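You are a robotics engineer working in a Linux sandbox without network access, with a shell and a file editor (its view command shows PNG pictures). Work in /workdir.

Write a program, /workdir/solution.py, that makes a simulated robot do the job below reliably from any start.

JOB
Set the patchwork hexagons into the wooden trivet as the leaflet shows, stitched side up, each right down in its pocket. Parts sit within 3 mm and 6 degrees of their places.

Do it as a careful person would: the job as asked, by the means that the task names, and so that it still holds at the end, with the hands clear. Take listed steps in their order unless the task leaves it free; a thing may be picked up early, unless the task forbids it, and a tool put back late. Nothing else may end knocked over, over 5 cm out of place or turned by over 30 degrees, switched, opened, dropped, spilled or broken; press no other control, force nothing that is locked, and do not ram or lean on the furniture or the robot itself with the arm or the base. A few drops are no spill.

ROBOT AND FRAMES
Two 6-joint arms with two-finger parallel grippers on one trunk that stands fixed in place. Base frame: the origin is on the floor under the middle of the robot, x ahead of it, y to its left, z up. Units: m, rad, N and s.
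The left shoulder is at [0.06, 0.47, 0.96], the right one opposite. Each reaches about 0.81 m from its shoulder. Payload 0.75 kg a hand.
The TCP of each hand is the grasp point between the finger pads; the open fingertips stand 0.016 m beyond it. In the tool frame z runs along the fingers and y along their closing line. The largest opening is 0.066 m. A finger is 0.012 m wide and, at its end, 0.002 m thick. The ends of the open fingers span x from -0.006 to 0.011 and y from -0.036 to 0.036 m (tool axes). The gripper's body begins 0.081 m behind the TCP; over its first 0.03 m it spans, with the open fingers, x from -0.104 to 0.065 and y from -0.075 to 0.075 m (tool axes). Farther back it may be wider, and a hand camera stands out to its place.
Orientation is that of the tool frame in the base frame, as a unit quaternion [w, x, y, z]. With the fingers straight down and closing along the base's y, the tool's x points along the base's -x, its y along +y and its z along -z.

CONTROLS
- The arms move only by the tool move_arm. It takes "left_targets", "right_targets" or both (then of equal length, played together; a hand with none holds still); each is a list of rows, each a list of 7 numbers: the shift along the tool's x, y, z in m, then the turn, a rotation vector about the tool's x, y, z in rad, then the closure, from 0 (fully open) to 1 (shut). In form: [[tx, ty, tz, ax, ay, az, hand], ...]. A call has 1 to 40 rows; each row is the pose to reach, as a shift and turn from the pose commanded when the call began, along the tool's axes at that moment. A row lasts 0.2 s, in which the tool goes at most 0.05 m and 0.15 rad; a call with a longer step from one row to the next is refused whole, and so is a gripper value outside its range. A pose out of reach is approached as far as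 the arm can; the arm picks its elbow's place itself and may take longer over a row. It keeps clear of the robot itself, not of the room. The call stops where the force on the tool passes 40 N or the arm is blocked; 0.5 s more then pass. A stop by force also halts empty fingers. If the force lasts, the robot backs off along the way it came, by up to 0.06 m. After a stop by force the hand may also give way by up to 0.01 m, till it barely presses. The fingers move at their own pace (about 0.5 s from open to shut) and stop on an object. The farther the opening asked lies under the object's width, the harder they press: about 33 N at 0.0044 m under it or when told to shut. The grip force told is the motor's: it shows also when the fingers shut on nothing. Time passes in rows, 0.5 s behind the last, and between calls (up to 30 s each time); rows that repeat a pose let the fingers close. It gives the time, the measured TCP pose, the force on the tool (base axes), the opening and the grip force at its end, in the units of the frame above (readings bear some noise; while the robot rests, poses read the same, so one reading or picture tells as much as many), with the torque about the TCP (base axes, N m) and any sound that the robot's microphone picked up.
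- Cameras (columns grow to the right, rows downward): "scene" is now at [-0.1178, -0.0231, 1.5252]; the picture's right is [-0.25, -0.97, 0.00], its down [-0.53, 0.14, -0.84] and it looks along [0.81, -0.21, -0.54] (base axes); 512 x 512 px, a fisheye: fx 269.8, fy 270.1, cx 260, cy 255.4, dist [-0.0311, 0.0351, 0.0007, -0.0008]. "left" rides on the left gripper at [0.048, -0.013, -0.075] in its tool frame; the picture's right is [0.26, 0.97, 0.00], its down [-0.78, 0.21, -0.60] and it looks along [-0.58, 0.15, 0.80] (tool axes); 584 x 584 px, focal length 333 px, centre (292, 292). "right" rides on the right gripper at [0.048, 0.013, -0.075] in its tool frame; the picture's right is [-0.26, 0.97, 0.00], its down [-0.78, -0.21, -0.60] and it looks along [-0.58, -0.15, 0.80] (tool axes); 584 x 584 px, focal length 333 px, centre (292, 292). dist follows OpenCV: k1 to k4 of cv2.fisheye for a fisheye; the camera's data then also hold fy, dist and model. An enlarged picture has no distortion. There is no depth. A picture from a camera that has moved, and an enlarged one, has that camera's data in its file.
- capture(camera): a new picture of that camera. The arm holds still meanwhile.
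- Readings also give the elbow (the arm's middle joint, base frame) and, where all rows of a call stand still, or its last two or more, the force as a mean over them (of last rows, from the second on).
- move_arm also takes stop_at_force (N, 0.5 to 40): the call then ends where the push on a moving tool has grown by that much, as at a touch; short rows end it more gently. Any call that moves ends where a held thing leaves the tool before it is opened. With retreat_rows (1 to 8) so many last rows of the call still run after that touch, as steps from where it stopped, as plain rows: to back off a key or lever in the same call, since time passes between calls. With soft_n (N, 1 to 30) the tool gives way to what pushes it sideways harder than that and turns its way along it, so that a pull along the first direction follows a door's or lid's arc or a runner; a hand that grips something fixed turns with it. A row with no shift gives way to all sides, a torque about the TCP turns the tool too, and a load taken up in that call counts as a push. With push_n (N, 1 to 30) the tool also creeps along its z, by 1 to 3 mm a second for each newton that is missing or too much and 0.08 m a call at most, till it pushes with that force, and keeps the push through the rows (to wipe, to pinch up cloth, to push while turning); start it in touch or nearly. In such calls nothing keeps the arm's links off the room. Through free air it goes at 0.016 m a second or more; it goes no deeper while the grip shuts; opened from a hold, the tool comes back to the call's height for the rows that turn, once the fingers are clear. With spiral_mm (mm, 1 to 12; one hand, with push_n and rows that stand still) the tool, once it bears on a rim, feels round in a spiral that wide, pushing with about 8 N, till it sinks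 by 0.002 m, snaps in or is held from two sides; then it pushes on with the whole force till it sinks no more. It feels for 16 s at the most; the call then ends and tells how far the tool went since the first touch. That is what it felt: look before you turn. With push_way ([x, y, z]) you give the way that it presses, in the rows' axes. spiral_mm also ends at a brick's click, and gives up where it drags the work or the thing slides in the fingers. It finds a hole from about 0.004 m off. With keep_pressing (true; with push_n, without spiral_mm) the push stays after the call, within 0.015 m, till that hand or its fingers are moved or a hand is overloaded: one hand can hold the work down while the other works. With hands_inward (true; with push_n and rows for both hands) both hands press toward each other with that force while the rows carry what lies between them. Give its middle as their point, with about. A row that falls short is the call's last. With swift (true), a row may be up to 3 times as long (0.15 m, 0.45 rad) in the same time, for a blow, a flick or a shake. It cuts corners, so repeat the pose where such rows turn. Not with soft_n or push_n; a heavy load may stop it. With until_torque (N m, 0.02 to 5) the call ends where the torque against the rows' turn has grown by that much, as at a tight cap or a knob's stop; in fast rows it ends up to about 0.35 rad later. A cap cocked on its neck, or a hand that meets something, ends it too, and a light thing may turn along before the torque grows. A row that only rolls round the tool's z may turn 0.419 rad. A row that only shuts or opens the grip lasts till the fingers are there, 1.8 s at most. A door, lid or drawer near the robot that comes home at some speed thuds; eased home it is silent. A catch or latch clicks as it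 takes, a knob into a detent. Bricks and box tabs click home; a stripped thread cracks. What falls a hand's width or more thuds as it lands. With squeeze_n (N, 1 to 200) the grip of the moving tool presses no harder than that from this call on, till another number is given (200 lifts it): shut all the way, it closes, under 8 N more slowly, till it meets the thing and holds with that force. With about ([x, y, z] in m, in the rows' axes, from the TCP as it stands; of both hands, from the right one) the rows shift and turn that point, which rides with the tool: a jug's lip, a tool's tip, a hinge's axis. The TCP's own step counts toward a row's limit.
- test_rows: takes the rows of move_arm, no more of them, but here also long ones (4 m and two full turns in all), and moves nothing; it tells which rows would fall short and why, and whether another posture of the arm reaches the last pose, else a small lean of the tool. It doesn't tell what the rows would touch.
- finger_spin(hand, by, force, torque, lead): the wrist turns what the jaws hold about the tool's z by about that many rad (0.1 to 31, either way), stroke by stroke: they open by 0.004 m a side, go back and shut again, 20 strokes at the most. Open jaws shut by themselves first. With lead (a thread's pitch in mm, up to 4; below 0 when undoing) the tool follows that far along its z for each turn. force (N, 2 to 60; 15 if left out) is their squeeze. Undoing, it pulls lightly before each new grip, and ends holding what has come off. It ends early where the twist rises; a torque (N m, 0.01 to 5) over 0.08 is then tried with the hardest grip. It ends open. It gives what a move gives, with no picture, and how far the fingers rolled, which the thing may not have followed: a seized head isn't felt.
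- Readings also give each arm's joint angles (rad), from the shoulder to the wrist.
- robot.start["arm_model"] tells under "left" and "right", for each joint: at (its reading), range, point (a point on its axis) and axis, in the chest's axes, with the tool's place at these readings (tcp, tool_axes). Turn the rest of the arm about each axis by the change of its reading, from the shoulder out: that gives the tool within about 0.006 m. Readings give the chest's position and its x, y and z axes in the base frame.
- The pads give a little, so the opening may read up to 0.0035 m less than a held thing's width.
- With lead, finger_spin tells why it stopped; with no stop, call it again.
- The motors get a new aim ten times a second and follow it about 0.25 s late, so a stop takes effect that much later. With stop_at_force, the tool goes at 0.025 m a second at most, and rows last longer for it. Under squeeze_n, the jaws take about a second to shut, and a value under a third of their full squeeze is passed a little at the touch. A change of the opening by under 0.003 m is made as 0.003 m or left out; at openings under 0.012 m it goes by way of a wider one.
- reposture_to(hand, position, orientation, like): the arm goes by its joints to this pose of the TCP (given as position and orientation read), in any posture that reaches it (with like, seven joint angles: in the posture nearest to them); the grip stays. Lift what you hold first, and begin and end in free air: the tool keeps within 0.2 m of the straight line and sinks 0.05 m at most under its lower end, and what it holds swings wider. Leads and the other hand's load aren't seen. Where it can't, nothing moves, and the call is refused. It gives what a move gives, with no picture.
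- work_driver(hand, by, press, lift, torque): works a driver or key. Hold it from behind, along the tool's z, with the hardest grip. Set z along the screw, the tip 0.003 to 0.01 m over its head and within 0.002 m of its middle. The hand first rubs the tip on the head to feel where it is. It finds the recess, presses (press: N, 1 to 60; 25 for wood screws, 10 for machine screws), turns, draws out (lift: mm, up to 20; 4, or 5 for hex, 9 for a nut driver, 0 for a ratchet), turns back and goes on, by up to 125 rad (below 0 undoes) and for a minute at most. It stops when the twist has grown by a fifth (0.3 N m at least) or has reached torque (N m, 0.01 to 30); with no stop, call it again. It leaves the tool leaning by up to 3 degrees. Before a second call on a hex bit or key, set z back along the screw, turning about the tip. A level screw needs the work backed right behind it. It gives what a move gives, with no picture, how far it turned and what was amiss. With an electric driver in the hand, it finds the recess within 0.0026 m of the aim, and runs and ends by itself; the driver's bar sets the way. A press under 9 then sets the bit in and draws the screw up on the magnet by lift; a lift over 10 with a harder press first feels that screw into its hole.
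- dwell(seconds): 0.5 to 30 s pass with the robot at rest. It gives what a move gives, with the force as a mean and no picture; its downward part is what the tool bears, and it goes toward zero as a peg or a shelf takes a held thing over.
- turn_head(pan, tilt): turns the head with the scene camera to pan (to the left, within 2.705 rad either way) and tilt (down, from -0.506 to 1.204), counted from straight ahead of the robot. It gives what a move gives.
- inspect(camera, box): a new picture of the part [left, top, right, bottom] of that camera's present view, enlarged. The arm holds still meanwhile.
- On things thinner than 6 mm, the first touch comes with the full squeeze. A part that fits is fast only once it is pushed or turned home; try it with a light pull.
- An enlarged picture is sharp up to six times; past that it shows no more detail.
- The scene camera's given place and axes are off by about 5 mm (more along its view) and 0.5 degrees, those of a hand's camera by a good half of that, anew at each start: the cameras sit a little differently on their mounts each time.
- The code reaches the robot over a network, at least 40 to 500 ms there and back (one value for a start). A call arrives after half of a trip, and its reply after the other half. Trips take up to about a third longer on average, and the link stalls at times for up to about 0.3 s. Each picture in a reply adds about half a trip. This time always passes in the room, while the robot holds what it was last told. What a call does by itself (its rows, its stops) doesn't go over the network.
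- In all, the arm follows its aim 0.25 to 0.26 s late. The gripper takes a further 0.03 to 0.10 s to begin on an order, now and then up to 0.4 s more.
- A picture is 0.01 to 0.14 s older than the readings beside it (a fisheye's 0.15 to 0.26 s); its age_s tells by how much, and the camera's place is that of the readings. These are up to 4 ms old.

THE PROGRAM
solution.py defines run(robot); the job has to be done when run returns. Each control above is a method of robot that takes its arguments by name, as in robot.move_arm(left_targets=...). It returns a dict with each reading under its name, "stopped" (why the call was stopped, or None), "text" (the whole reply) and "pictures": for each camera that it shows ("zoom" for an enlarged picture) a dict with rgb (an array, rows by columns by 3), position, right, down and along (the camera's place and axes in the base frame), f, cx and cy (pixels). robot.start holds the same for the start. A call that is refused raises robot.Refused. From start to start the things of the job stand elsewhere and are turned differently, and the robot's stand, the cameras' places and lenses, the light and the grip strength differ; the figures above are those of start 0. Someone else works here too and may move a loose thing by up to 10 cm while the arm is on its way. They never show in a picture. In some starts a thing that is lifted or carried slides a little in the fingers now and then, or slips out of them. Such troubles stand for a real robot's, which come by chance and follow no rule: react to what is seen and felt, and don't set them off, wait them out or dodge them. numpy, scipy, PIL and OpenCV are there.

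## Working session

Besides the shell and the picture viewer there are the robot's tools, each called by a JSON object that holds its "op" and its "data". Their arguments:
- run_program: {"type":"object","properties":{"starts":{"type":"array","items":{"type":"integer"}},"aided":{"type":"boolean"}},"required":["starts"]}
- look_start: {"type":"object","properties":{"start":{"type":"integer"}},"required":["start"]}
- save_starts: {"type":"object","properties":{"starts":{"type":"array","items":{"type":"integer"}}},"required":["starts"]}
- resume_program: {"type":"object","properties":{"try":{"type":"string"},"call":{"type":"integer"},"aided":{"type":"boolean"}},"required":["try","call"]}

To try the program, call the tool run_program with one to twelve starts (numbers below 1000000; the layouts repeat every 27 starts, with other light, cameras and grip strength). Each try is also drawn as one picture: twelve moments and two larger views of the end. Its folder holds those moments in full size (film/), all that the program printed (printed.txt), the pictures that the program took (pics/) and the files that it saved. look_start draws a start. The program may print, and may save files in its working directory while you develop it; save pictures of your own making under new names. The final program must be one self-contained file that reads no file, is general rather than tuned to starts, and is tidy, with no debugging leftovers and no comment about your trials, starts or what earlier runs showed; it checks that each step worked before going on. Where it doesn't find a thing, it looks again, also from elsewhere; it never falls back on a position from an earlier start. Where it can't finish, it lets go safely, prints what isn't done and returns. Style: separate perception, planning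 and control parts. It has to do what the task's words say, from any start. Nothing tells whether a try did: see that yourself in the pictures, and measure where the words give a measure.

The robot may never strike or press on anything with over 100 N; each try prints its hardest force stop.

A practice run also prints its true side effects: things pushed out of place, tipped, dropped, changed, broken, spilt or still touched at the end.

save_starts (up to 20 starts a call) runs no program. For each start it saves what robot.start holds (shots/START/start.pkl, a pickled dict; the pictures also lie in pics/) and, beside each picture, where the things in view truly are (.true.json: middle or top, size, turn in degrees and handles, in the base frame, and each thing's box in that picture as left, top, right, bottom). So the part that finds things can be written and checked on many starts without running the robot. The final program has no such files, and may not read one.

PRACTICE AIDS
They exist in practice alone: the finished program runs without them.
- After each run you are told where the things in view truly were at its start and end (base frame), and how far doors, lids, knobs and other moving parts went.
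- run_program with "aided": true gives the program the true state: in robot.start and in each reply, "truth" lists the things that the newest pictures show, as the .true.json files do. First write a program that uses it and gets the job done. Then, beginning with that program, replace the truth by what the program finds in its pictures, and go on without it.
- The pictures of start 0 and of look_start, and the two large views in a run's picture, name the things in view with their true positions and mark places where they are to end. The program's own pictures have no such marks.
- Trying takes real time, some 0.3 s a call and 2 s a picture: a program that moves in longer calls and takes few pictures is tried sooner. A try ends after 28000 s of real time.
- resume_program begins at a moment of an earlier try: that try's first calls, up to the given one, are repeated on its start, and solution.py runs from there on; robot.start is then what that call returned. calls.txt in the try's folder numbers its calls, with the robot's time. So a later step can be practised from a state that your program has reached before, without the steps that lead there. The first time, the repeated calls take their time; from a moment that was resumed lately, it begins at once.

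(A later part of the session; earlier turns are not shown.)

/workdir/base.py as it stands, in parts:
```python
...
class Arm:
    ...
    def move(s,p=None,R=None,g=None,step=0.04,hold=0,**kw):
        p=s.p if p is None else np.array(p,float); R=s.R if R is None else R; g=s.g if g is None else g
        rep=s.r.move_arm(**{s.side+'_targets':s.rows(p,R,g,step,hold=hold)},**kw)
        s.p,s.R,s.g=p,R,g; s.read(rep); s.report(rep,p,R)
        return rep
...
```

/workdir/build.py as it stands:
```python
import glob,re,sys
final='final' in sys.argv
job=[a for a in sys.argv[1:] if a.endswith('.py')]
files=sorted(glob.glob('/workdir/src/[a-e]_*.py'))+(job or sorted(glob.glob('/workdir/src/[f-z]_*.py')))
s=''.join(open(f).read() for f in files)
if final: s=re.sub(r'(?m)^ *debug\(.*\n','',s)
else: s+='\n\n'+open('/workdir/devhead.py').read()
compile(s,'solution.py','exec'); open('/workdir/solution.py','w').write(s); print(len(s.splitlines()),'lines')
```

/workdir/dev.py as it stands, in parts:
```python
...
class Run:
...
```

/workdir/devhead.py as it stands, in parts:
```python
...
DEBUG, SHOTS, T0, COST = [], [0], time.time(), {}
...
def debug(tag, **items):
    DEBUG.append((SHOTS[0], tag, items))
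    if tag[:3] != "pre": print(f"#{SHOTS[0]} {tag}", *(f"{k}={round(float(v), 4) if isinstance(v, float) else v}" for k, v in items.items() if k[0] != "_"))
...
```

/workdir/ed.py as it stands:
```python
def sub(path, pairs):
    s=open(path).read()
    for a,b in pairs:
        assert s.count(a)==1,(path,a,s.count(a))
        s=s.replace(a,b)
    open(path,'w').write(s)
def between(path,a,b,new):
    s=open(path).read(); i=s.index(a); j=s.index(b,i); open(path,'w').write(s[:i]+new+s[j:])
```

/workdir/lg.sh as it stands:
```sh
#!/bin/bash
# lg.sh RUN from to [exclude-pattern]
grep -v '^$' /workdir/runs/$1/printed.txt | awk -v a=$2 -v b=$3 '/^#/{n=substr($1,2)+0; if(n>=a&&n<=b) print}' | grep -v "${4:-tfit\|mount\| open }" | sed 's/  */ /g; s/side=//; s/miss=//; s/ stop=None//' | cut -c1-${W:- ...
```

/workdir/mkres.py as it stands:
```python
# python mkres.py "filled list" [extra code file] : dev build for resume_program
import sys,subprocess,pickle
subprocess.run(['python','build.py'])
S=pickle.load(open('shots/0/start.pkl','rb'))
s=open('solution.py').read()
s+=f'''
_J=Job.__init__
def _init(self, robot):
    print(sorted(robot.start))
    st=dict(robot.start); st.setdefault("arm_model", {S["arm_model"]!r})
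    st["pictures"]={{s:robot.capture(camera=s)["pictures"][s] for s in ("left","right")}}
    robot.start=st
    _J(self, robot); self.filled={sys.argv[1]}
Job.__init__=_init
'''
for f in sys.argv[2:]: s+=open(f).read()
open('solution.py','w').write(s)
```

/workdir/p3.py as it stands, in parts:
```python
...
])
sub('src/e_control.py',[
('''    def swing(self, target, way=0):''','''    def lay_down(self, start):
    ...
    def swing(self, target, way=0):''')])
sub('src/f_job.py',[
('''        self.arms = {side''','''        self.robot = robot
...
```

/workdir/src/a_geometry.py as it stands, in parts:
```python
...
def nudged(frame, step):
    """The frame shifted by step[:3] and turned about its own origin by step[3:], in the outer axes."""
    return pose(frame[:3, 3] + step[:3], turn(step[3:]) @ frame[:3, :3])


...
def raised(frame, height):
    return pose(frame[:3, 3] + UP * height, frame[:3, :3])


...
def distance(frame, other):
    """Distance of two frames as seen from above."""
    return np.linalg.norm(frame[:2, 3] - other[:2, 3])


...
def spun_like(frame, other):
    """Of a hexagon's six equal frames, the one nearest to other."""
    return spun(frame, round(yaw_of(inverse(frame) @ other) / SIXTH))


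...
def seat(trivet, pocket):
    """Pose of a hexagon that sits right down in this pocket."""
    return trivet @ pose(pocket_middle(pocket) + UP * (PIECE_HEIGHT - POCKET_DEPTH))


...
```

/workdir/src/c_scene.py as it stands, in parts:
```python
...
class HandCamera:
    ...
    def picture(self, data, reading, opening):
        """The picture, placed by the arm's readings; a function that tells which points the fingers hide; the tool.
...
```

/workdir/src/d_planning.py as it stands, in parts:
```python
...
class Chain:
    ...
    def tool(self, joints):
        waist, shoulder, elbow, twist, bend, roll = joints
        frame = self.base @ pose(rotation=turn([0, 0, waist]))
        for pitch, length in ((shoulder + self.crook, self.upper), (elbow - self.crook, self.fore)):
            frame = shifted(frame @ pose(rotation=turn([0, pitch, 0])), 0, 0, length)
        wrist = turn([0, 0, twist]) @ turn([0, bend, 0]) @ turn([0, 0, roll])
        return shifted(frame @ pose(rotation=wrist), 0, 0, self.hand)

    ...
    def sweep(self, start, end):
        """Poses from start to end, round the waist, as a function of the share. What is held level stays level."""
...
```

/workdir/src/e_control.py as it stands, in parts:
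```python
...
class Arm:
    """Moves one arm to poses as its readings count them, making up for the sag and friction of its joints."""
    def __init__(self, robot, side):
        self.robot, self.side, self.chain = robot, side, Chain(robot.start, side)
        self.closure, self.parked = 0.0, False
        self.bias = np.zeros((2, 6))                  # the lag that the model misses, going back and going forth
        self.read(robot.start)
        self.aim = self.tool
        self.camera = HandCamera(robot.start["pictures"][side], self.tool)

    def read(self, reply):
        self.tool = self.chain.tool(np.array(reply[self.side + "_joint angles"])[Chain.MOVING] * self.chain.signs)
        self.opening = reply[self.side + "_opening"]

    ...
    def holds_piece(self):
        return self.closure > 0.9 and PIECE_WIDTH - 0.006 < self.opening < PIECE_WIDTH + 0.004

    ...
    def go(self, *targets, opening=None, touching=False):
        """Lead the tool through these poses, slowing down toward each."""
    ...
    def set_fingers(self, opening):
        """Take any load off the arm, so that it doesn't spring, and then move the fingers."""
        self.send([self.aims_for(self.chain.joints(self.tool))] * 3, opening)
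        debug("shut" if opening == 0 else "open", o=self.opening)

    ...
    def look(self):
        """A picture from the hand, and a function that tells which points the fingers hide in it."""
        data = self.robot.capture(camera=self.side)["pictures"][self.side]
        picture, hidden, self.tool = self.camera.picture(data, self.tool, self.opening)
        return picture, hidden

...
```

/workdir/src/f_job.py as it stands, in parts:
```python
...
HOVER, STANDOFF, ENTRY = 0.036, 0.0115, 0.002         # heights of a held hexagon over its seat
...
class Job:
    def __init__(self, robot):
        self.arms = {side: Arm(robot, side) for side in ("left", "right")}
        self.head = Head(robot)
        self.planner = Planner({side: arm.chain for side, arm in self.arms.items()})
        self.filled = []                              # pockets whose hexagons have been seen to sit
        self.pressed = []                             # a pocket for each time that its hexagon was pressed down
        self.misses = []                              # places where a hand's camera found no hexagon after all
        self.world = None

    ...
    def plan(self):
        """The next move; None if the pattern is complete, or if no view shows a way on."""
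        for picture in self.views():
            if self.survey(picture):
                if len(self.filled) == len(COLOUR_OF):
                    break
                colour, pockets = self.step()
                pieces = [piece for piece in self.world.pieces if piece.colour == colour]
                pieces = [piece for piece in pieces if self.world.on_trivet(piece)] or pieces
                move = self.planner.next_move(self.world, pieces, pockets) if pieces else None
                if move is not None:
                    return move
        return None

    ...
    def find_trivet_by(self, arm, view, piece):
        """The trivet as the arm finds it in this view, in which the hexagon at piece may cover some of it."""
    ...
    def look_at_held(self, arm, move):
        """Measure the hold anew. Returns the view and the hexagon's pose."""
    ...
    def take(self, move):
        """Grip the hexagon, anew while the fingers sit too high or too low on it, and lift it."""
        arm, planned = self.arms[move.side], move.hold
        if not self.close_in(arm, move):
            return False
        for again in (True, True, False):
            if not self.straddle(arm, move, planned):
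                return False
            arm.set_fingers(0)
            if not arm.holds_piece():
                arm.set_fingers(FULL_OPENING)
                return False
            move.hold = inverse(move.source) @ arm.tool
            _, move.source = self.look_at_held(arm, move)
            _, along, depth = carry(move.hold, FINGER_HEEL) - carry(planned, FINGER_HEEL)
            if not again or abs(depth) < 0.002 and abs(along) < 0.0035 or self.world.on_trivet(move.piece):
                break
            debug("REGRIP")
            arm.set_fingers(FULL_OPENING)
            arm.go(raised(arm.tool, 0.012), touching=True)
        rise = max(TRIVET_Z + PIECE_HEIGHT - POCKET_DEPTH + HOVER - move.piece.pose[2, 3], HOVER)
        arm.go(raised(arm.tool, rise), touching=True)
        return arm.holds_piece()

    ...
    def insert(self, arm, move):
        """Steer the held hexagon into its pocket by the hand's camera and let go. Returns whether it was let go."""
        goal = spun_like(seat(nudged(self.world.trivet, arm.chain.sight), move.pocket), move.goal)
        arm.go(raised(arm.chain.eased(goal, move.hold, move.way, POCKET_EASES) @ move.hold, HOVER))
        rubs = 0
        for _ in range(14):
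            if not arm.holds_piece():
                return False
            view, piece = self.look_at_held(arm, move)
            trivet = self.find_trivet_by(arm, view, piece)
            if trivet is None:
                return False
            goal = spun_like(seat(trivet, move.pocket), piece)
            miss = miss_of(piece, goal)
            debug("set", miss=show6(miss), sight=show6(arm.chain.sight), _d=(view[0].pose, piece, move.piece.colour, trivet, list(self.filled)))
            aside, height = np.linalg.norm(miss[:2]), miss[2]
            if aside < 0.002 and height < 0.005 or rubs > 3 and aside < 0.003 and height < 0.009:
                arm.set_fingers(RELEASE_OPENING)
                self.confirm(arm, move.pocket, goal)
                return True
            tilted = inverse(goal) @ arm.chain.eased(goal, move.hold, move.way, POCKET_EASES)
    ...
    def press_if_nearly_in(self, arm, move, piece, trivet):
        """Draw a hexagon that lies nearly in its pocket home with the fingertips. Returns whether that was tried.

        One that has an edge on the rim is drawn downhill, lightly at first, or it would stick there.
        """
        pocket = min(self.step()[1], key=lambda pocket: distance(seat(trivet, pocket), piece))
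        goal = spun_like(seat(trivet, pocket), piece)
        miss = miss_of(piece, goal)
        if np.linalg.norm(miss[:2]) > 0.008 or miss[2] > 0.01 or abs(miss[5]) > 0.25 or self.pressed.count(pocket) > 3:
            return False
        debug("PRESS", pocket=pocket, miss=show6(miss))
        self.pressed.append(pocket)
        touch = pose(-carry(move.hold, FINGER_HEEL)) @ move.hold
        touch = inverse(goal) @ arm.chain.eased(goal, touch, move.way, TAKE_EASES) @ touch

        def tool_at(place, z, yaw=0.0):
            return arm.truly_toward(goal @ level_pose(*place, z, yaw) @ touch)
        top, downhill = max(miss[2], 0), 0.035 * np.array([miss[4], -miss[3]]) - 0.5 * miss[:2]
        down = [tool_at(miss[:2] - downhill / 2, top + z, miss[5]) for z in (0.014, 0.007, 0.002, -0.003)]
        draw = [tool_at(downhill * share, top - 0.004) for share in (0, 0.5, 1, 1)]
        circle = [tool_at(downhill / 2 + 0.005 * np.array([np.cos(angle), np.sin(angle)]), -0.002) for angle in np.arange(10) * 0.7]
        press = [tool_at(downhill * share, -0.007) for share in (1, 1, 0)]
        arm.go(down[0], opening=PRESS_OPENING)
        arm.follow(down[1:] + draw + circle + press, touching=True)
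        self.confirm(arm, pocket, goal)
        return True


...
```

{"op": "resume_program", "data": {"try": "013_start45", "call": 2}}

```text
start 45: the program ran to its end; ended at 523 s after 329 calls; force stops 0; side effects: none; picture: runs/015_start45/film.png
truly, at the start (base frame, m): trivet base middle [0.47, 0.1, 0.756], turned -90.0 degrees; yellow hexagon middle [0.504, 0.287, 0.756], turned 118.0 degrees; yellow hexagon middle [0.62, 0.315, 0.756], turned -99.0 degrees; red hexagon middle [0.462, -0.172, 0.756], turned 123.0 degrees; red hexagon middle [0.587, -0.087, 0.756], turned 124.0 degrees; pink hexagon middle [0.536, -0.196, 0.756], turned 89.0 degrees; pink hexagon middle [0.42, 0.287, 0.756], turned 103.0 degrees; blue hexagon middle [0.551, 0.389, 0.756], turned 107.0 degrees; blue hexagon middle [0.308, -0.093, 0.756], turned -147.0 degrees; blue hexagon middle [0.3, 0.283, 0.756], turned -39.0 degrees; blue hexagon middle [0.424, -0.072, 0.756], turned -117.0 degrees; green hexagon middle [0.457, 0.412, 0.756], turned -14.0 degrees; green hexagon middle [0.365, -0.2, 0.756], turned 101.0 degrees; green hexagon middle [0.328, 0.381, 0.756], turned 133.0 degrees; green hexagon middle [0.504, -0.087, 0.756], turned 98.0 degrees; trivet parts board middle [0.462, 0.1, 0.744], turned -90.0 degrees
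truly, at the end (base frame, m): trivet base middle [0.474, 0.098, 0.756], turned -89.0 degrees; yellow hexagon middle [0.436, 0.097, 0.766], turned 91.0 degrees; yellow hexagon middle [0.486, 0.099, 0.766], turned -89.0 degrees; red hexagon middle [0.461, 0.141, 0.766], turned 151.0 degrees; red hexagon middle [0.462, 0.054, 0.766], turned 151.0 degrees; pink hexagon middle [0.386, 0.097, 0.766], turned 151.0 degrees; pink hexagon middle [0.536, 0.099, 0.766], turned 91.0 degrees; blue hexagon middle [0.411, 0.054, 0.766], turned 91.0 degrees; blue hexagon middle [0.511, 0.142, 0.766], turned -150.0 degrees; blue hexagon middle [0.41, 0.141, 0.766], turned -29.0 degrees; blue hexagon middle [0.512, 0.055, 0.766], turned -90.0 degrees; green hexagon middle [0.486, 0.185, 0.766], turned -30.0 degrees; green hexagon middle [0.437, 0.011, 0.766], turned 91.0 degrees; green hexagon middle [0.435, 0.184, 0.766], turned 91.0 degrees; green hexagon middle [0.487, 0.012, 0.766], turned 91.0 degrees; red napkin middle [0.595, 0.524, 0.762], its own corners [[0.506, 0.609, 0.759], [0.505, 0.444, 0.744], [0.674, 0.443, 0.771], [0.67, 0.609, 0.779]], 42% lying open
```

```bash
cd /workdir && grep -h "STOP\|FAILURE\|ASKEW\|PRESS\|NOP\|NOT\|REGRIP\|UNSEAT\|REFUSED\|SOUND\|one" runs/015_start45/printed.txt | cut -c1-150; echo; ./lg.sh 013_start28 4 16 'tfit\|mount\| open \| move '; echo;  ./lg.sh 013_start40 4 12 'tfit\|mount\| open '; grep -c SOUND runs/013_*/printed.txt | tr '\n' ' '
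```

```text
#2 swing side=l stop=None t=7.0
#2 swing side=r stop=None t=8.0
#4 swing side=l stop=None t=13.6
#11 swing side=l stop=None t=42.9
#13 swing side=l stop=None t=46.9
#20 swing side=l stop=None t=75.4
#22 swing side=r stop=None t=79.9
#29 swing side=r stop=None t=108.0
#31 PLAN side=right lean=28.0 pocket=None cost=1.5314 at=[ 0.463 -0.172  0.765] col=red
#31 swing side=r stop=None t=113.2
#35 swing side=r stop=None t=138.9
#37 swing side=l stop=None t=143.1
#44 swing side=l stop=None t=173.2
#46 swing side=r stop=None t=177.1
#53 swing side=r stop=None t=208.4
#55 swing side=l stop=None t=212.4
#62 swing side=l stop=None t=241.6
#64 swing side=r stop=None t=245.9
#72 swing side=r stop=None t=278.5
#74 swing side=l stop=None t=282.9
#81 swing side=l stop=None t=314.6
#83 swing side=l stop=None t=318.2
#91 swing side=l stop=None t=352.9
#93 swing side=l stop=None t=356.6
#100 swing side=l stop=None t=385.3
#102 swing side=r stop=None t=389.3
#109 swing side=r stop=None t=417.9
#111 swing side=l stop=None t=421.4
#118 swing side=l stop=None t=450.4
#120 swing side=r stop=None t=454.8
#121 swing side=r stop=None t=457.9
#121 swing side=r stop=None t=460.0
#128 swing side=r stop=None t=489.6
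#130 swing side=l stop=None t=493.6
#137 swing side=l stop=None t=522.3
Done: all hexagons sit in their pockets.

#4 piece d=[ 0.5 -0.9 0.9 | 0.2 0.0 0.3] sc=0.8641 st=0.9781
#4 straddle off=[ 1.1 0.6 -0.6]
#4 shut o=0.0451
#5 held slip=[ 1.6 0.0 0.9 | -0.1 -0.4 -0.4] sc=0.8021 st=0.9816 heel=[-0.2 -4.1 -6.9]
#6 held slip=[ -0.0 -0.0 0.0 | -0.2 0.2 0.1] sc=0.737 st=0.979 heel=[-0.1 -4.1 -7. ]
#6 set [ 19.8 -2.2 35.4 | -0.4 0.4 0.8] sight=[ 11.2 16.4 -0.7 | 0.0 0.2 -0.5]
#6 STOP text=t: 26.5 left_position: [0.5295, -0.0459, 0.7947] left_orientation: [0.088, 0.906, -0.248, 0.33] left_contact_force: [-0.4, 2.2, 0.9] left
#6 swing l t=31.5
#7 survey tv=[ 0.553 -0.072] yaw=-0.3 q=0.4961 p=y1.37 y1.17~ r1.29~ r1.22 p1.47 p1.34 b1.45 b1.40~ b1.23~ b1.20~ g1.32 g1.23 g1.20 g1.15 spots=60
#7 PLAN right lean=28.0 pocket=(-0.5, 0) cost=0.01 at=[ 0.523 -0.074 0.782] col=yellow
#7 swing r t=34.9
#8 piece d=[ 15.1 20.0 -10.0 | 0.5 -0.3 -8.0] sc=0.8188 st=0.9394
#8 PRESS pocket=(-0.5, 0) [ -0.3 0.4 -0.7 | 0.6 -1.4 0.1]
#9 SEATED pocket=(-0.5, 0) [ 0.2 0.0 -0.0 | -0.0 0.0 -0.1] sc=0.9099 free=[ 0.2 0.2 -0.4 | -1.8 -0.4 -0.1]
#9 swing r t=49.1
#11 check worst=0.4348 low=0.6209
#11 survey tv=[ 0.553 -0.072] yaw=-0.3 q=0.5245 p=y1.38 r1.36~ r1.21 p1.46 p1.35 b1.45 b1.40~ b1.23~ b1.19~ g1.33 g1.23 g1.20 g1.17 spots=60
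#11 PLAN left lean=40.0 pocket=None cost=1.8392 at=[0.68 0.108 0.765] col=yellow
#11 swing l t=53.8
#12 piece d=[ 3.2 7.1 -1.0 | -0.7 -1.6 -1.0] sc=0.8159 st=0.9286
#13 piece d=[ 0.1 0.8 1.3 | 1.2 1.4 0.6] sc=0.9204 st=0.9771
#13 straddle off=[-1.1 0.6 0.2]
#13 shut o=0.0451
#14 held slip=[ -1.0 0.5 0.5 | -0.4 -0.2 -0.3] sc=0.8458 st=0.9827 heel=[-0.2 -3.8 -6.2]
#15 held slip=[ 0.0 -0.1 0.2 | 0.4 0.3 0.0] sc=0.8494 st=0.9719 heel=[-0.2 -3.7 -6.3]
#15 swing l t=77.3

#4 piece d=[ 1.0 1.9 1.0 | -0.1 -0.1 0.3] sc=0.9522 st=0.9854
#4 move l n=2 err=[ 0.5 0.3 0.7 | -0.0 -0.2 -0.1] o=0.066
#4 move l n=2 err=[ 0.1 0.6 -0.6 | 0.1 0.0 -0.2] o=0.066
#4 straddle off=[-0.4 -0.5 -0.6]
#4 shut o=0.0452
#5 held slip=[ -0.2 -0.2 0.4 | 0.2 0.0 -0.1] sc=0.8616 st=0.9785 heel=[-0.1 -1.3 -7.4]
#5 move l n=3 err=[ 2.5 0.6 -0.9 | 0.3 -0.2 -0.1] o=0.0449
#5 STOP text=t: 21.6 left_position: [0.5202, 0.0885, 0.8214] left_orientation: [-0.169, -0.683, 0.69, -0.172] left_contact_force: [1.0, -1.4, 0.0] lef
#5 move l n=12 err=[ 2.7 1.0 3.3 | -0.3 -0.5 0.3] o=0.0388
#5 move l n=3 err=[ 4.4 -1.9 16.3 | -0.9 -1.7 0.2] o=0.066
#5 swing l t=26.0
#6 survey tv=[0.493 0.08 ] yaw=-0.6 q=0.5491 p=y1.37 y1.22~ r1.25 r1.18 p1.37 p1.10 b1.42 b1.35 b1.34 b1.32 g1.30~ g1.29 g1.05~ g0.96~ spots=54
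#6 PLAN left lean=28.0 pocket=(0.5, 0) cost=0.01 at=[0.498 0.076 0.782] col=yellow
#6 swing l t=29.2
#7 piece d=[ 20.3 4.5 5.8 | -4.2 1.7 2.9] sc=0.9073 st=0.9837
#7 move l n=4 err=[ 1.5 1.3 0.3 | 0.2 -0.2 0.3] o=0.066
#8 piece d=[ 2.8 2.1 1.8 | 1.0 -1.1 0.5] sc=0.9528 st=0.9867
#8 move l n=2 err=[ 1.9 0.5 1.5 | -0.2 -0.4 0.3] o=0.066
#8 move l n=2 err=[ 0.9 -0.2 2.8 | -0.1 -0.2 0.1] o=0.066
#8 straddle off=[-0.9 0.4 2.8]
#8 shut o=0.0452
#9 held slip=[ -0.7 -0.8 -0.4 | -0.6 0.4 0.0] sc=0.9148 st=0.9788 heel=[-0.1 0.5 -3.2]
#9 move l n=2 err=[ 0.9 0.2 -1.4 | 0.1 -0.2 0.0] o=0.0452
#9 move l n=2 err=[ 0.5 -1.3 -0.7 | -0.1 -0.0 -0.1] o=0.0452
#10 held slip=[ -0.0 -0.0 0.0 | 0.3 -0.2 0.1] sc=0.9202 st=0.9755 heel=[-0.1 0.5 -3.2]
#10 set [ 2.3 2.8 32.7 | 0.2 -0.3 0.0] sight=[ 22.5 3.8 8.0 | -3.4 1.3 2.5]
#10 move l n=4 err=[ 0.8 0.1 -1.0 | -0.0 -0.1 0.1] o=0.0452
#11 held slip=[ -0.0 -0.0 -0.1 | 0.2 -0.0 -0.2] sc=0.8946 st=0.9758 heel=[-0.1 0.5 -3.1]
#11 set [ -0.3 -0.2 10.4 | 0.2 0.0 -0.2] sight=[ 23.6 4.7 8.2 | -3.3 1.3 2.6]
#11 move l n=12 err=[ 0.6 -0.0 0.8 | 0.1 -0.0 -0.3] o=0.0452
#12 held slip=[ 0.0 0.1 0.0 | -0.3 0.3 0.1] sc=0.9296 st=0.9796 heel=[-0.1 0.5 -3.2]
#12 set [ -0.3 0.2 2.5 | -0.4 0.3 -0.3] sight=[ 23.6 5.3 8.1 | -3.2 1.2 2.6]
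#12 move l n=4 err=[ -0.8 1.2 -5.1 | 0.3 0.1 0.1] o=0.066
runs/013_start28/printed.txt:0 runs/013_start30/printed.txt:0 runs/013_start32/printed.txt:0 runs/013_start33/printed.txt:0 runs/013_start36/printed.txt:0 runs/013_start38/printed.txt:0 runs/013_start40/printed.txt:0 runs/013_start41/printed.txt:0 runs/013_start43/printed.txt:0 runs/013_start45/printed.txt:0 runs/013_start47/printed.txt:0 runs/013_start49/printed.txt:0 
```

```bash
cd /workdir && cat > p4.py <<'EOF'
from ed import *
sub('src/e_control.py',[
('''        data = self.robot.capture(camera=self.side)["pictures"][self.side]
        picture, hidden, self.tool = self.camera.picture(data, self.tool, self.opening)
''','''        reply = self.robot.capture(camera=self.side)
        self.opening = reply[self.side + "_opening"]
        picture, hidden, self.tool = self.camera.picture(reply["pictures"][self.side], self.tool, self.opening)
''')])
sub('src/f_job.py',[
('''            if not arm.holds_piece():
                return False
            view, piece = self.look_at_held(arm, move)
            trivet = self.find_trivet_by(arm, view, piece)
            if trivet is None:
                return False
''','''            view, piece = self.look_at_held(arm, move)
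            trivet = self.find_trivet_by(arm, view, piece) if arm.holds_piece() else None
            if trivet is None:
                return False
''')])
EOF
python p4.py
cat > x_drop.py <<'EOF'
MOST_MOVES=45
_go=Arm.go; _RNG=[]
def _dropgo(self,*targets,**kw):
    if not _RNG: _RNG.append(np.random.default_rng(int(time.time())))
    rng=_RNG[0]
    if self.holds_piece() and len(targets)==1 and distance(targets[0],self.tool)>0.06 and rng.random()<0.4 and len([1 for _,t,_ in DEBUG if t=="DROP"])<7:
        share=rng.uniform(0.55,1.0)
        _go(self,self.chain.sweep(self.tool,targets[0])(share))
        self.set_fingers(0.056); self.set_fingers(0); debug("DROP",share=share,at=self.tool[:3,3])
        return False
    return _go(self,*targets,**kw)
Arm.go=_dropgo
EOF
python mkres.py "[]" x_drop.py
cat > ev.sh <<'EOF'
#!/bin/bash
grep -h "^#[0-9]* \(STOP\|FAILURE\|ASKEW\|PRESS\|NOP\|NOT\|REGRIP\|UNSEAT\|REFUSED\|DROP\|FLIP\|TOPPLE\|ODD\)\|^Done\|^Not done\|^The robot\|Error" runs/$1/printed.txt | sed 's/  */ /g' | cut -c1-${W:-120}
EOF
chmod +x ev.sh
```

```text
1425 lines
```

{"op": "resume_program", "data": {"try": "013_start32", "call": 2}}

```text
start 32: the program crashed; ended at 15 s after 9 calls; force stops 0; side effects: none; picture: runs/016_start32/film.png
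truly, at the start (base frame, m): trivet base middle [0.57, 0.05, 0.756], turned -90.0 degrees; yellow hexagon middle [0.604, 0.237, 0.756], turned 118.0 degrees; yellow hexagon middle [0.687, 0.237, 0.756], turned 105.0 degrees; red hexagon middle [0.562, -0.222, 0.756], turned 123.0 degrees; red hexagon middle [0.676, -0.126, 0.756], turned -92.0 degrees; pink hexagon middle [0.657, -0.234, 0.756], turned -4.0 degrees; pink hexagon middle [0.52, 0.237, 0.756], turned 103.0 degrees; blue hexagon middle [0.645, 0.322, 0.756], turned 107.0 degrees; blue hexagon middle [0.389, -0.132, 0.756], turned 137.0 degrees; blue hexagon middle [0.437, 0.237, 0.756], turned 136.0 degrees; blue hexagon middle [0.52, -0.137, 0.756], turned 100.0 degrees; green hexagon middle [0.562, 0.322, 0.756], turned 138.0 degrees; green hexagon middle [0.448, -0.354, 0.749], turned 60.0 degrees; green hexagon middle [0.471, 0.329, 0.756], turned -5.0 degrees; green hexagon middle [0.604, -0.137, 0.756], turned 98.0 degrees; trivet parts board middle [0.562, 0.05, 0.744], turned -90.0 degrees
truly, at the end (base frame, m): trivet base middle [0.57, 0.05, 0.756], turned -90.0 degrees; yellow hexagon middle [0.604, 0.237, 0.756], turned 118.0 degrees; yellow hexagon middle [0.687, 0.237, 0.756], turned 105.0 degrees; red hexagon middle [0.562, -0.222, 0.756], turned 123.0 degrees; red hexagon middle [0.676, -0.126, 0.756], turned -92.0 degrees; pink hexagon middle [0.657, -0.234, 0.756], turned -4.0 degrees; pink hexagon middle [0.52, 0.237, 0.756], turned 103.0 degrees; blue hexagon middle [0.645, 0.322, 0.756], turned 107.0 degrees; blue hexagon middle [0.389, -0.132, 0.756], turned 137.0 degrees; blue hexagon middle [0.437, 0.237, 0.756], turned 136.0 degrees; blue hexagon middle [0.52, -0.137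, 0.756], turned 100.0 degrees; green hexagon middle [0.562, 0.322, 0.756], turned 138.0 degrees; green hexagon middle [0.448, -0.354, 0.749], turned 60.0 degrees; green hexagon middle [0.471, 0.329, 0.756], turned -5.0 degrees; green hexagon middle [0.604, -0.137, 0.756], turned 98.0 degrees; trivet parts board middle [0.562, 0.05, 0.744], turned -90.0 degrees
['arm_model', 'chest axes', 'chest position', 'head pan, tilt', 'left_contact_force', 'left_elbow', 'left_finger_force', 'left_joint angles', 'left_opening', 'left_orientation', 'left_position', 'left_wrist_torque', 'pictures', 'right_contact_force', 'right_elbow', 'right_finger_force', 'right_joint angles', 'right_opening', 'right_orientation', 'right_position', 'right_wrist_torque', 'stopped', 't', 'text']
#2 swing side=l stop=None t=7.2
#2 swing side=r stop=None t=8.2
#4 survey tv=[0.553 0.05 ] yaw=-0.1 q=0.5159 p=y1.42 y1.33 r1.28 r1.26 p1.34 p1.20 b1.42 b1.38 b1.33 b1.11~ g1.32 g1.26 g1.20 g0.99~ spots=38
#4 PLAN side=left lean=28.0 pocket=(-0.5, 0) cost=0.01 at=[0.599 0.235 0.765] col=yellow
#4 swing side=l stop=None t=14.1
{'capture': (4, 9), 'reposture_to': (3, 12), 'turn_head': (1, 3), 'inspect': (1, 3)}
real 38 cpu 1 pictures 5
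Traceback (most recent call last):
  File "solution.py", line 1420, in run
    _run(Spy(robot))
    ~~~~^^^^^^^^^^^^
  File "solution.py", line 1396, in run
    Job(robot).run()
    ~~~~~~~~~~~~~~^^
  File "solution.py", line 1086, in run
    self.carry_out(move)
    ~~~~~~~~~~~~~~^^^^^^
  File "solution.py", line 1099, in carry_out
    move = self.approach(move)
  File "solution.py", line 1224, in approach
    view, source = self.find_piece_by(arm, piece, guess)
                   ~~~~~~~~~~~~~~~~~~^^^^^^^^^^^^^^^^^^^
  File "solution.py", line 1177, in find_piece_by
    view = picture, hidden = arm.look()
                             ~~~~~~~~^^
  File "solution.py", line 1016, in look
    self.opening = reply[self.side + "_opening"]
                   ~~~~~^^^^^^^^^^^^^^^^^^^^^^^^
KeyError: 'left_opening'
```

{"op": "resume_program", "data": {"try": "013_start47", "call": 2}}

```text
start 47: the program crashed; ended at 13 s after 9 calls; force stops 0; side effects: none; picture: runs/017_start47/film.png
truly, at the start (base frame, m): trivet base middle [0.52, 0.0, 0.756], turned -90.0 degrees; yellow hexagon middle [0.554, 0.187, 0.756], turned 118.0 degrees; yellow hexagon middle [0.637, 0.187, 0.756], turned 105.0 degrees; red hexagon middle [0.512, -0.272, 0.756], turned 123.0 degrees; red hexagon middle [0.646, -0.182, 0.756], turned 16.0 degrees; pink hexagon middle [0.613, -0.298, 0.756], turned -126.0 degrees; pink hexagon middle [0.468, 0.207, 0.756], turned -177.0 degrees; blue hexagon middle [0.595, 0.272, 0.756], turned 107.0 degrees; blue hexagon middle [0.387, -0.187, 0.756], turned 145.0 degrees; blue hexagon middle [0.394, 0.171, 0.756], turned -74.0 degrees; blue hexagon middle [0.47, -0.187, 0.756], turned 100.0 degrees; green hexagon middle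 [0.498, 0.316, 0.756], turned 148.0 degrees; green hexagon middle [0.415, -0.265, 0.756], turned 169.0 degrees; green hexagon middle [0.414, 0.287, 0.756], turned -155.0 degrees; green hexagon middle [0.554, -0.187, 0.756], turned 98.0 degrees; trivet parts board middle [0.512, 0.0, 0.744], turned -90.0 degrees
truly, at the end (base frame, m): trivet base middle [0.52, 0.0, 0.756], turned -90.0 degrees; yellow hexagon middle [0.554, 0.187, 0.756], turned 118.0 degrees; yellow hexagon middle [0.637, 0.187, 0.756], turned 105.0 degrees; red hexagon middle [0.512, -0.272, 0.756], turned 123.0 degrees; red hexagon middle [0.646, -0.182, 0.756], turned 16.0 degrees; pink hexagon middle [0.613, -0.298, 0.756], turned -126.0 degrees; pink hexagon middle [0.468, 0.207, 0.756], turned -177.0 degrees; blue hexagon middle [0.595, 0.272, 0.756], turned 107.0 degrees; blue hexagon middle [0.387, -0.187, 0.756], turned 145.0 degrees; blue hexagon middle [0.394, 0.171, 0.756], turned -74.0 degrees; blue hexagon middle [0.47, -0.187, 0.756], turned 100.0 degrees; green hexagon middle [0.498, 0.316, 0.756], turned 148.0 degrees; green hexagon middle [0.415, -0.265, 0.756], turned 169.0 degrees; green hexagon middle [0.414, 0.287, 0.756], turned -155.0 degrees; green hexagon middle [0.554, -0.187, 0.756], turned 98.0 degrees; trivet parts board middle [0.512, 0.0, 0.744], turned -90.0 degrees
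['arm_model', 'chest axes', 'chest position', 'head pan, tilt', 'left_contact_force', 'left_elbow', 'left_finger_force', 'left_joint angles', 'left_opening', 'left_orientation', 'left_position', 'left_wrist_torque', 'pictures', 'right_contact_force', 'right_elbow', 'right_finger_force', 'right_joint angles', 'right_opening', 'right_orientation', 'right_position', 'right_wrist_torque', 'stopped', 't', 'text']
#2 swing side=l stop=None t=6.7
#2 swing side=r stop=None t=7.8
#4 survey tv=[0.495 0.01 ] yaw=-0.4 q=0.518 p=y1.43 y1.35 r1.33 r1.24 p1.38 p1.20~ b1.43 b1.42 b1.35 b1.31 g1.34 g1.30 g1.28~ g1.13 spots=23
#4 PLAN side=left lean=28.0 pocket=(0.5, 0) cost=0.01 at=[0.542 0.195 0.765] col=yellow
#4 swing side=l stop=None t=13.1
{'capture': (4, 8), 'reposture_to': (3, 12), 'turn_head': (1, 3), 'inspect': (1, 2)}
real 39 cpu 1 pictures 5
Traceback (most recent call last):
  File "solution.py", line 1420, in run
    _run(Spy(robot))
    ~~~~^^^^^^^^^^^^
  File "solution.py", line 1396, in run
    Job(robot).run()
    ~~~~~~~~~~~~~~^^
  File "solution.py", line 1086, in run
    self.carry_out(move)
    ~~~~~~~~~~~~~~^^^^^^
  File "solution.py", line 1099, in carry_out
    move = self.approach(move)
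  File "solution.py", line 1224, in approach
    view, source = self.find_piece_by(arm, piece, guess)
                   ~~~~~~~~~~~~~~~~~~^^^^^^^^^^^^^^^^^^^
  File "solution.py", line 1177, in find_piece_by
    view = picture, hidden = arm.look()
                             ~~~~~~~~^^
  File "solution.py", line 1016, in look
    self.opening = reply[self.side + "_opening"]
                   ~~~~~^^^^^^^^^^^^^^^^^^^^^^^^
KeyError: 'left_opening'
```

```bash
cd /workdir && cat > p5.py <<'EOF'
from ed import *
sub('src/e_control.py',[
('''        reply = self.robot.capture(camera=self.side)
        self.opening = reply[self.side + "_opening"]
        picture, hidden, self.tool = self.camera.picture(reply["pictures"][self.side], self.tool, self.opening)
''','''        data = self.robot.capture(camera=self.side)["pictures"][self.side]
        picture, hidden, self.tool = self.camera.picture(data, self.tool, self.opening)
'''),
('''                self.aim = self.tool
                return False
''','''                self.read(self.robot.dwell(seconds=1))    # fingers that have lost their hexagon take time to shut
                self.aim = self.tool
                return False
''')])
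sub('src/f_job.py',[
('''            view, piece = self.look_at_held(arm, move)
            trivet = self.find_trivet_by(arm, view, piece) if arm.holds_piece() else None
            if trivet is None:
                return False
''','''            if not arm.holds_piece():
                return False
            view, piece = self.look_at_held(arm, move)
            trivet = self.find_trivet_by(arm, view, piece)
            if trivet is None:
                return False
''')])
EOF
python p5.py; python mkres.py "[]" x_drop.py
```

```text
1427 lines
```

{"op": "resume_program", "data": {"try": "013_start32", "call": 2}}

```text
start 32: the program ran to its end; ended at 604 s after 356 calls; force stops 0; side effects: none; picture: runs/018_start32/film.png
truly, at the start (base frame, m): trivet base middle [0.57, 0.05, 0.756], turned -90.0 degrees; yellow hexagon middle [0.604, 0.237, 0.756], turned 118.0 degrees; yellow hexagon middle [0.687, 0.237, 0.756], turned 105.0 degrees; red hexagon middle [0.562, -0.222, 0.756], turned 123.0 degrees; red hexagon middle [0.676, -0.126, 0.756], turned -92.0 degrees; pink hexagon middle [0.657, -0.234, 0.756], turned -4.0 degrees; pink hexagon middle [0.52, 0.237, 0.756], turned 103.0 degrees; blue hexagon middle [0.645, 0.322, 0.756], turned 107.0 degrees; blue hexagon middle [0.389, -0.132, 0.756], turned 137.0 degrees; blue hexagon middle [0.437, 0.237, 0.756], turned 136.0 degrees; blue hexagon middle [0.52, -0.137, 0.756], turned 100.0 degrees; green hexagon middle [0.562, 0.322, 0.756], turned 138.0 degrees; green hexagon middle [0.448, -0.354, 0.749], turned 60.0 degrees; green hexagon middle [0.471, 0.329, 0.756], turned -5.0 degrees; green hexagon middle [0.604, -0.137, 0.756], turned 98.0 degrees; trivet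 parts board middle [0.562, 0.05, 0.744], turned -90.0 degrees
truly, at the end (base frame, m): trivet base middle [0.574, 0.048, 0.756], turned -90.0 degrees; yellow hexagon middle [0.536, 0.048, 0.766], turned 90.0 degrees; yellow hexagon middle [0.586, 0.048, 0.766], turned 91.0 degrees; red hexagon middle [0.56, 0.005, 0.766], turned -151.0 degrees; red hexagon middle [0.561, 0.091, 0.766], turned -90.0 degrees; pink hexagon middle [0.486, 0.048, 0.766], turned 29.0 degrees; pink hexagon middle [0.635, 0.047, 0.766], turned 30.0 degrees; blue hexagon middle [0.511, 0.092, 0.766], turned 90.0 degrees; blue hexagon middle [0.51, 0.005, 0.766], turned 150.0 degrees; blue hexagon middle [0.611, 0.091, 0.766], turned 89.0 degrees; blue hexagon middle [0.61, 0.004, 0.766], turned 150.0 degrees; green hexagon middle [0.536, 0.135, 0.766], turned 149.0 degrees; green hexagon middle [0.585, -0.039, 0.766], turned 150.0 degrees; green hexagon middle [0.586, 0.134, 0.766], turned -30.0 degrees; green hexagon middle [0.535, -0.039, 0.766], turned 150.0 degrees
```

```bash
cd /workdir && ./ev.sh 018_start32; sed -i 's/rng.random()<0.4 and len(\[1 for _,t,_ in DEBUG if t=="DROP"\])<7/rng.random()<0.55 and len([1 for _,t,_ in DEBUG if t=="DROP"])<14/; s/rng.uniform(0.55,1.0)/rng.uniform(0.4,1.0)/' x_drop.py; python mkres.py "[]" x_drop.py
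```

```text
#7 DROP share=0.8967 at=[0.538 0.076 0.819]
#38 DROP share=0.8893 at=[ 0.439 -0.051 0.817]
#98 DROP share=0.5728 at=[0.532 0.146 0.817]
Done: all hexagons sit in their pockets.
1427 lines
```

{"op": "resume_program", "data": {"try": "013_start47", "call": 2}}

```text
start 47: the program ran to its end; ended at 889 s after 539 calls; force stops 0; side effects: none; picture: runs/019_start47/film.png
truly, at the start (base frame, m): trivet base middle [0.52, 0.0, 0.756], turned -90.0 degrees; yellow hexagon middle [0.554, 0.187, 0.756], turned 118.0 degrees; yellow hexagon middle [0.637, 0.187, 0.756], turned 105.0 degrees; red hexagon middle [0.512, -0.272, 0.756], turned 123.0 degrees; red hexagon middle [0.646, -0.182, 0.756], turned 16.0 degrees; pink hexagon middle [0.613, -0.298, 0.756], turned -126.0 degrees; pink hexagon middle [0.468, 0.207, 0.756], turned -177.0 degrees; blue hexagon middle [0.595, 0.272, 0.756], turned 107.0 degrees; blue hexagon middle [0.387, -0.187, 0.756], turned 145.0 degrees; blue hexagon middle [0.394, 0.171, 0.756], turned -74.0 degrees; blue hexagon middle [0.47, -0.187, 0.756], turned 100.0 degrees; green hexagon middle [0.498, 0.316, 0.756], turned 148.0 degrees; green hexagon middle [0.415, -0.265, 0.756], turned 169.0 degrees; green hexagon middle [0.414, 0.287, 0.756], turned -155.0 degrees; green hexagon middle [0.554, -0.187, 0.756], turned 98.0 degrees; trivet parts board middle [0.512, 0.0, 0.744], turned -90.0 degrees
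truly, at the end (base frame, m): trivet base middle [0.549, -0.014, 0.756], turned -91.0 degrees; yellow hexagon middle [0.561, -0.015, 0.766], turned 89.0 degrees; yellow hexagon middle [0.511, -0.014, 0.766], turned 89.0 degrees; red hexagon middle [0.537, 0.029, 0.766], turned 149.0 degrees; red hexagon middle [0.536, -0.057, 0.766], turned 29.0 degrees; pink hexagon middle [0.461, -0.013, 0.766], turned -91.0 degrees; pink hexagon middle [0.611, -0.016, 0.766], turned 149.0 degrees; blue hexagon middle [0.587, 0.028, 0.766], turned 89.0 degrees; blue hexagon middle [0.485, -0.057, 0.766], turned 149.0 degrees; blue hexagon middle [0.486, 0.03, 0.766], turned -91.0 degrees; blue hexagon middle [0.585, -0.059, 0.766], turned 149.0 degrees; green hexagon middle [0.512, 0.073, 0.766], turned 151.0 degrees; green hexagon middle [0.51, -0.101, 0.766], turned 149.0 degrees; green hexagon middle [0.563, 0.072, 0.766], turned -151.0 degrees; green hexagon middle [0.559, -0.101, 0.766], turned 149.0 degrees
```

```bash
cd /workdir && ./ev.sh 019_start47; grep "survey" runs/019_start47/printed.txt | sed 's/ q=.*//; s/survey tv=//; s/  */ /g' | tr '\n' ';' | cut -c1-1500
```

```text
#16 REGRIP
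#26 DROP share=0.4796 at=[ 0.577 -0.114 0.816]
#31 DROP share=0.8856 at=[ 0.512 -0.059 0.817]
#34 PRESS pocket=(0, -1) miss=[ 3.8 -6.8 6.1 | -0.4 -1.6 -1.1]
#35 ASKEW pocket=(0, -1) miss=[ 3.0 -1.2 0.0 | -0.0 -0.0 4.3] sc=0.5141 free=[ 2.5 -1.3 4.7 | -6.5 -11.4 4.6]
#38 PRESS pocket=(0, -1) miss=[ 2.7 -1.1 3.4 | -6.3 -10.3 4.3]
#39 ASKEW pocket=(0, -1) miss=[ 1.9 -0.5 0.0 | -0.0 -0.0 5.1] sc=0.489 free=[ 1.3 -0.5 4.6 | -6.0 -11.7 5.4]
#42 PRESS pocket=(0, -1) miss=[ 1.2 -0.4 3.1 | -5.9 -10.1 5.1]
#43 ASKEW pocket=(0, -1) miss=[ 2.2 -0.7 0.0 | -0.0 -0.0 6.1] sc=0.5266 free=[ 1.6 -0.8 4.5 | -6.0 -11.6 5.4]
#46 PRESS pocket=(0, -1) miss=[ 1.7 -0.7 3.3 | -5.7 -9.9 5.4]
#47 ASKEW pocket=(0, -1) miss=[ 1.9 0.1 0.0 | -0.0 -0.0 8.2] sc=0.5023 free=[ 1.1 -0.2 5.2 | -4.1 -14.0 7.9]
#99 DROP share=0.9973 at=[ 0.552 -0.053 0.815]
#102 PRESS pocket=(1, -1) miss=[ -0.2 0.2 -1.4 | -1.7 2.5 2.2]
#108 REGRIP
#109 DROP share=0.9593 at=[ 0.454 -0.064 0.819]
#124 DROP share=0.9892 at=[0.461 0.052 0.822]
#127 PRESS pocket=(-1, 1) miss=[ -2.4 -0.1 7.1 | 20.9 12.5 0.5]
#128 ASKEW pocket=(-1, 1) miss=[ 4.6 0.1 0.0 | -0.0 -0.0 0.5] sc=0.2967 free=[ 2.7 0.3 7.6 | 0.1 -27.1 -0.4]
#131 PRESS pocket=(-1, 1) miss=[ -1.1 2.3 6.9 | 21.2 12.7 -0.8]
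#132 ASKEW pocket=(-1, 1) miss=[ 4.5 -0.3 -0.0 | -0.0 -0.0 0.1] sc=0.2547 free=[ 2.3 -0.4 7.8 | -0.4 -27.0 -3.0]
#135 PRESS pocket=(-1, 1) miss=[ 2.3 2.0 7.6 | 19.6 -10.5 -2.3]
#136 ASKEW pocket=(-1, 1) miss=[ 1.3 -0.3 0.0 | -0.0 -0.0 -2.2] sc=0.1739 free=[ 0.3 -0.3 4.1 | 0.1 -27.0 -4.7]
#139 PRESS pocket=(-1, 1) miss=[ -3.6 2.7 7.5 | 24.2 12.2 -4.3]
#140 ASKEW pocket=(-1, 1) miss=[ 3.5 -2.6 -0.0 | -0.0 -0.0 5.1] sc=0.1171 free=[ 1.8 -1.0 5.8 | -2.3 -24.4 -4.5]
#155 DROP share=0.458 at=[ 0.56 -0.16 0.818]
#179 DROP share=0.4247 at=[ 0.456 -0.202 0.817]
#184 DROP share=0.8939 at=[ 0.495 -0.114 0.816]
#198 DROP share=0.456 at=[0.492 0.207 0.816]
Done: all hexagons sit in their pockets.
#4 [0.495 0.01 ] yaw=-0.4;#13 [0.495 0.01 ] yaw=-0.4;#23 [0.495 0.009] yaw=-0.3;#28 [0.495 0.009] yaw=-0.3;#33 [0.495 0.009] yaw=-0.3;#37 [0.495 0.009] yaw=-0.3;#41 [0.495 0.01 ] yaw=-0.3;#45 [0.495 0.01 ] yaw=-0.3;#49 [0.495 0.01 ] yaw=-0.3;#58 [0.494 0.009] yaw=-0.5;#67 [0.494 0.008] yaw=-0.3;#78 [0.494 0.008] yaw=-0.5;#87 [0.494 0.008] yaw=-0.3;#96 [0.493 0.009] yaw=-0.2;#101 [0.493 0.009] yaw=-0.2;#105 [0.493 0.009] yaw=-0.2;#111 [0.493 0.009] yaw=-0.2;#121 [0.494 0.009] yaw=-0.4;#126 [0.494 0.009] yaw=-0.4;#130 [0.501 0.003] yaw=-0.8;#134 [ 0.508 -0.002] yaw=-0.9;#138 [0.512 0.001] yaw=-1.9;#142 [ 0.523 -0.007] yaw=-1.9;#152 [ 0.523 -0.008] yaw=-1.7;#157 [ 0.523 -0.008] yaw=-1.7;#166 [ 0.523 -0.008] yaw=-1.7;#176 [ 0.523 -0.008] yaw=-1.9;#181 [ 0.523 -0.008] yaw=-1.9;#186 [ 0.523 -0.008] yaw=-1.9;#195 [ 0.524 -0.006] yaw=-1.9;#200 [ 0.524 -0.006] yaw=-1.9;#212 [ 0.523 -0.005] yaw=-1.3;
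```

```bash
cd /workdir && export OMP_NUM_THREADS=1; cat > p6.py <<'EOF'
from ed import *
sub('src/f_job.py',[
('''        self.misses = []  ''','''        self.may_press = True                         # where pressing hasn't helped, gripping anew comes next
        self.misses = []  '''),
('''        if np.linalg.norm(miss[:2]) > 0.008 or miss[2] > 0.01 or abs(miss[5]) > 0.25 or self.pressed.count(pocket) > 3:
            return False
''','''        if not self.may_press or np.linalg.norm(miss[:2]) > 0.006 or miss[2] > 0.009 or np.linalg.norm(miss[3:]) > 0.25:
            return False
'''),
('''        self.pressed.append(pocket)
''','''        self.pressed.append(pocket)
        self.may_press = False
'''),
('''        if move is not None:
            if self.take(move):''','''        if move is not None:
            self.may_press = True
            if self.take(move):'''),
])
EOF
python p6.py
cat > mom.py <<'EOF'
from dev import *
R=Run(sys.argv[1]); filled=[]; call=0; seen=set()
for n,t,d in R.D:
    if t=='call':
        call=d['n']
        if d['name']=='inspect' and len(filled) not in seen: seen.add(len(filled)); print(call-1,filled if len(sys.argv)<3 or len(filled)==int(sys.argv[2]) else len(filled))
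    if t=='SEATED': filled.append(d['pocket'])
EOF
python mom.py 013_start47 8
cat > x_drop2.py <<'EOF'
MOST_MOVES=22
_go=Arm.go; _RNG=[]; _JOB=[]; _ins=Job.insert
def _insert(self,arm,move):
    if not _RNG: _RNG.append(np.random.default_rng(int(time.time())))
    rng=_RNG[0]; last=[t for _,t,_ in DEBUG if t in("DROP","SEATED")]
    if not last or last[-1]!="DROP" or rng.random()<0.3:
        goal=spun_like(seat(nudged(self.world.trivet,arm.chain.sight),move.pocket),move.goal)
        near=min(self.filled,key=lambda p:distance(seat(self.world.trivet,p),goal)+rng.uniform(0,0.03))
        over=seat(nudged(self.world.trivet,arm.chain.sight),near)[:3,3]
        goal[:3,3]+=(over-goal[:3,3])*rng.uniform(0.3,1.1)+np.r_[rng.normal(0,0.008,2),0]
        arm.go(raised(goal@move.hold,HOVER)); arm.set_fingers(0.056); arm.set_fingers(0); debug("DROP",at=arm.tool[:3,3]); return False
    return _ins(self,arm,move)
Job.insert=_insert
EOF
```

```text
4 0
24 1
46 2
69 3
90 4
111 5
132 6
153 7
174 [(0.5, 0), (-0.5, 0), (0, -1), (0, 1), (-1.5, 0), (1.5, 0), (-1, 1), (1, -1)]
195 9
216 10
237 11
264 12
285 13
308 14
```

```bash
cd /workdir && python mkres.py "[(0.5, 0), (-0.5, 0), (0, -1), (0, 1), (-1.5, 0), (1.5, 0), (-1, 1), (1, -1)]" x_drop2.py
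```

```text
1430 lines
```

{"op": "resume_program", "data": {"try": "013_start47", "call": 174}}

```text
start 47: the program ran to its end; ended at 734 s after 295 calls; force stops 0; side effects: none; picture: runs/020_start47/film.png
truly, at the start (base frame, m): trivet base middle [0.52, 0.0, 0.756], turned -90.0 degrees; yellow hexagon middle [0.554, 0.187, 0.756], turned 118.0 degrees; yellow hexagon middle [0.637, 0.187, 0.756], turned 105.0 degrees; red hexagon middle [0.512, -0.272, 0.756], turned 123.0 degrees; red hexagon middle [0.646, -0.182, 0.756], turned 16.0 degrees; pink hexagon middle [0.613, -0.298, 0.756], turned -126.0 degrees; pink hexagon middle [0.468, 0.207, 0.756], turned -177.0 degrees; blue hexagon middle [0.595, 0.272, 0.756], turned 107.0 degrees; blue hexagon middle [0.387, -0.187, 0.756], turned 145.0 degrees; blue hexagon middle [0.394, 0.171, 0.756], turned -74.0 degrees; blue hexagon middle [0.47, -0.187, 0.756], turned 100.0 degrees; green hexagon middle [0.498, 0.316, 0.756], turned 148.0 degrees; green hexagon middle [0.415, -0.265, 0.756], turned 169.0 degrees; green hexagon middle [0.414, 0.287, 0.756], turned -155.0 degrees; green hexagon middle [0.554, -0.187, 0.756], turned 98.0 degrees; trivet parts board middle [0.512, 0.0, 0.744], turned -90.0 degrees
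truly, at the end (base frame, m): trivet base middle [0.526, -0.002, 0.756], turned -91.0 degrees; yellow hexagon middle [0.538, -0.002, 0.766], turned 89.0 degrees; yellow hexagon middle [0.488, -0.001, 0.766], turned 89.0 degrees; red hexagon middle [0.513, 0.042, 0.766], turned 149.0 degrees; red hexagon middle [0.513, -0.045, 0.766], turned 29.0 degrees; pink hexagon middle [0.438, 0.0, 0.766], turned -91.0 degrees; pink hexagon middle [0.588, -0.002, 0.766], turned 149.0 degrees; blue hexagon middle [0.463, 0.043, 0.766], turned 89.0 degrees; blue hexagon middle [0.563, 0.042, 0.766], turned 149.0 degrees; blue hexagon middle [0.462, -0.044, 0.766], turned -91.0 degrees; blue hexagon middle [0.562, -0.045, 0.766], turned 149.0 degrees; green hexagon middle [0.54, 0.085, 0.766], turned 149.0 degrees; green hexagon middle [0.52, -0.08, 0.783], turned 150.0 degrees; green hexagon middle [0.489, 0.086, 0.766], turned -150.0 degrees; green hexagon middle [0.537, -0.088, 0.766], turned 90.0 degrees
```

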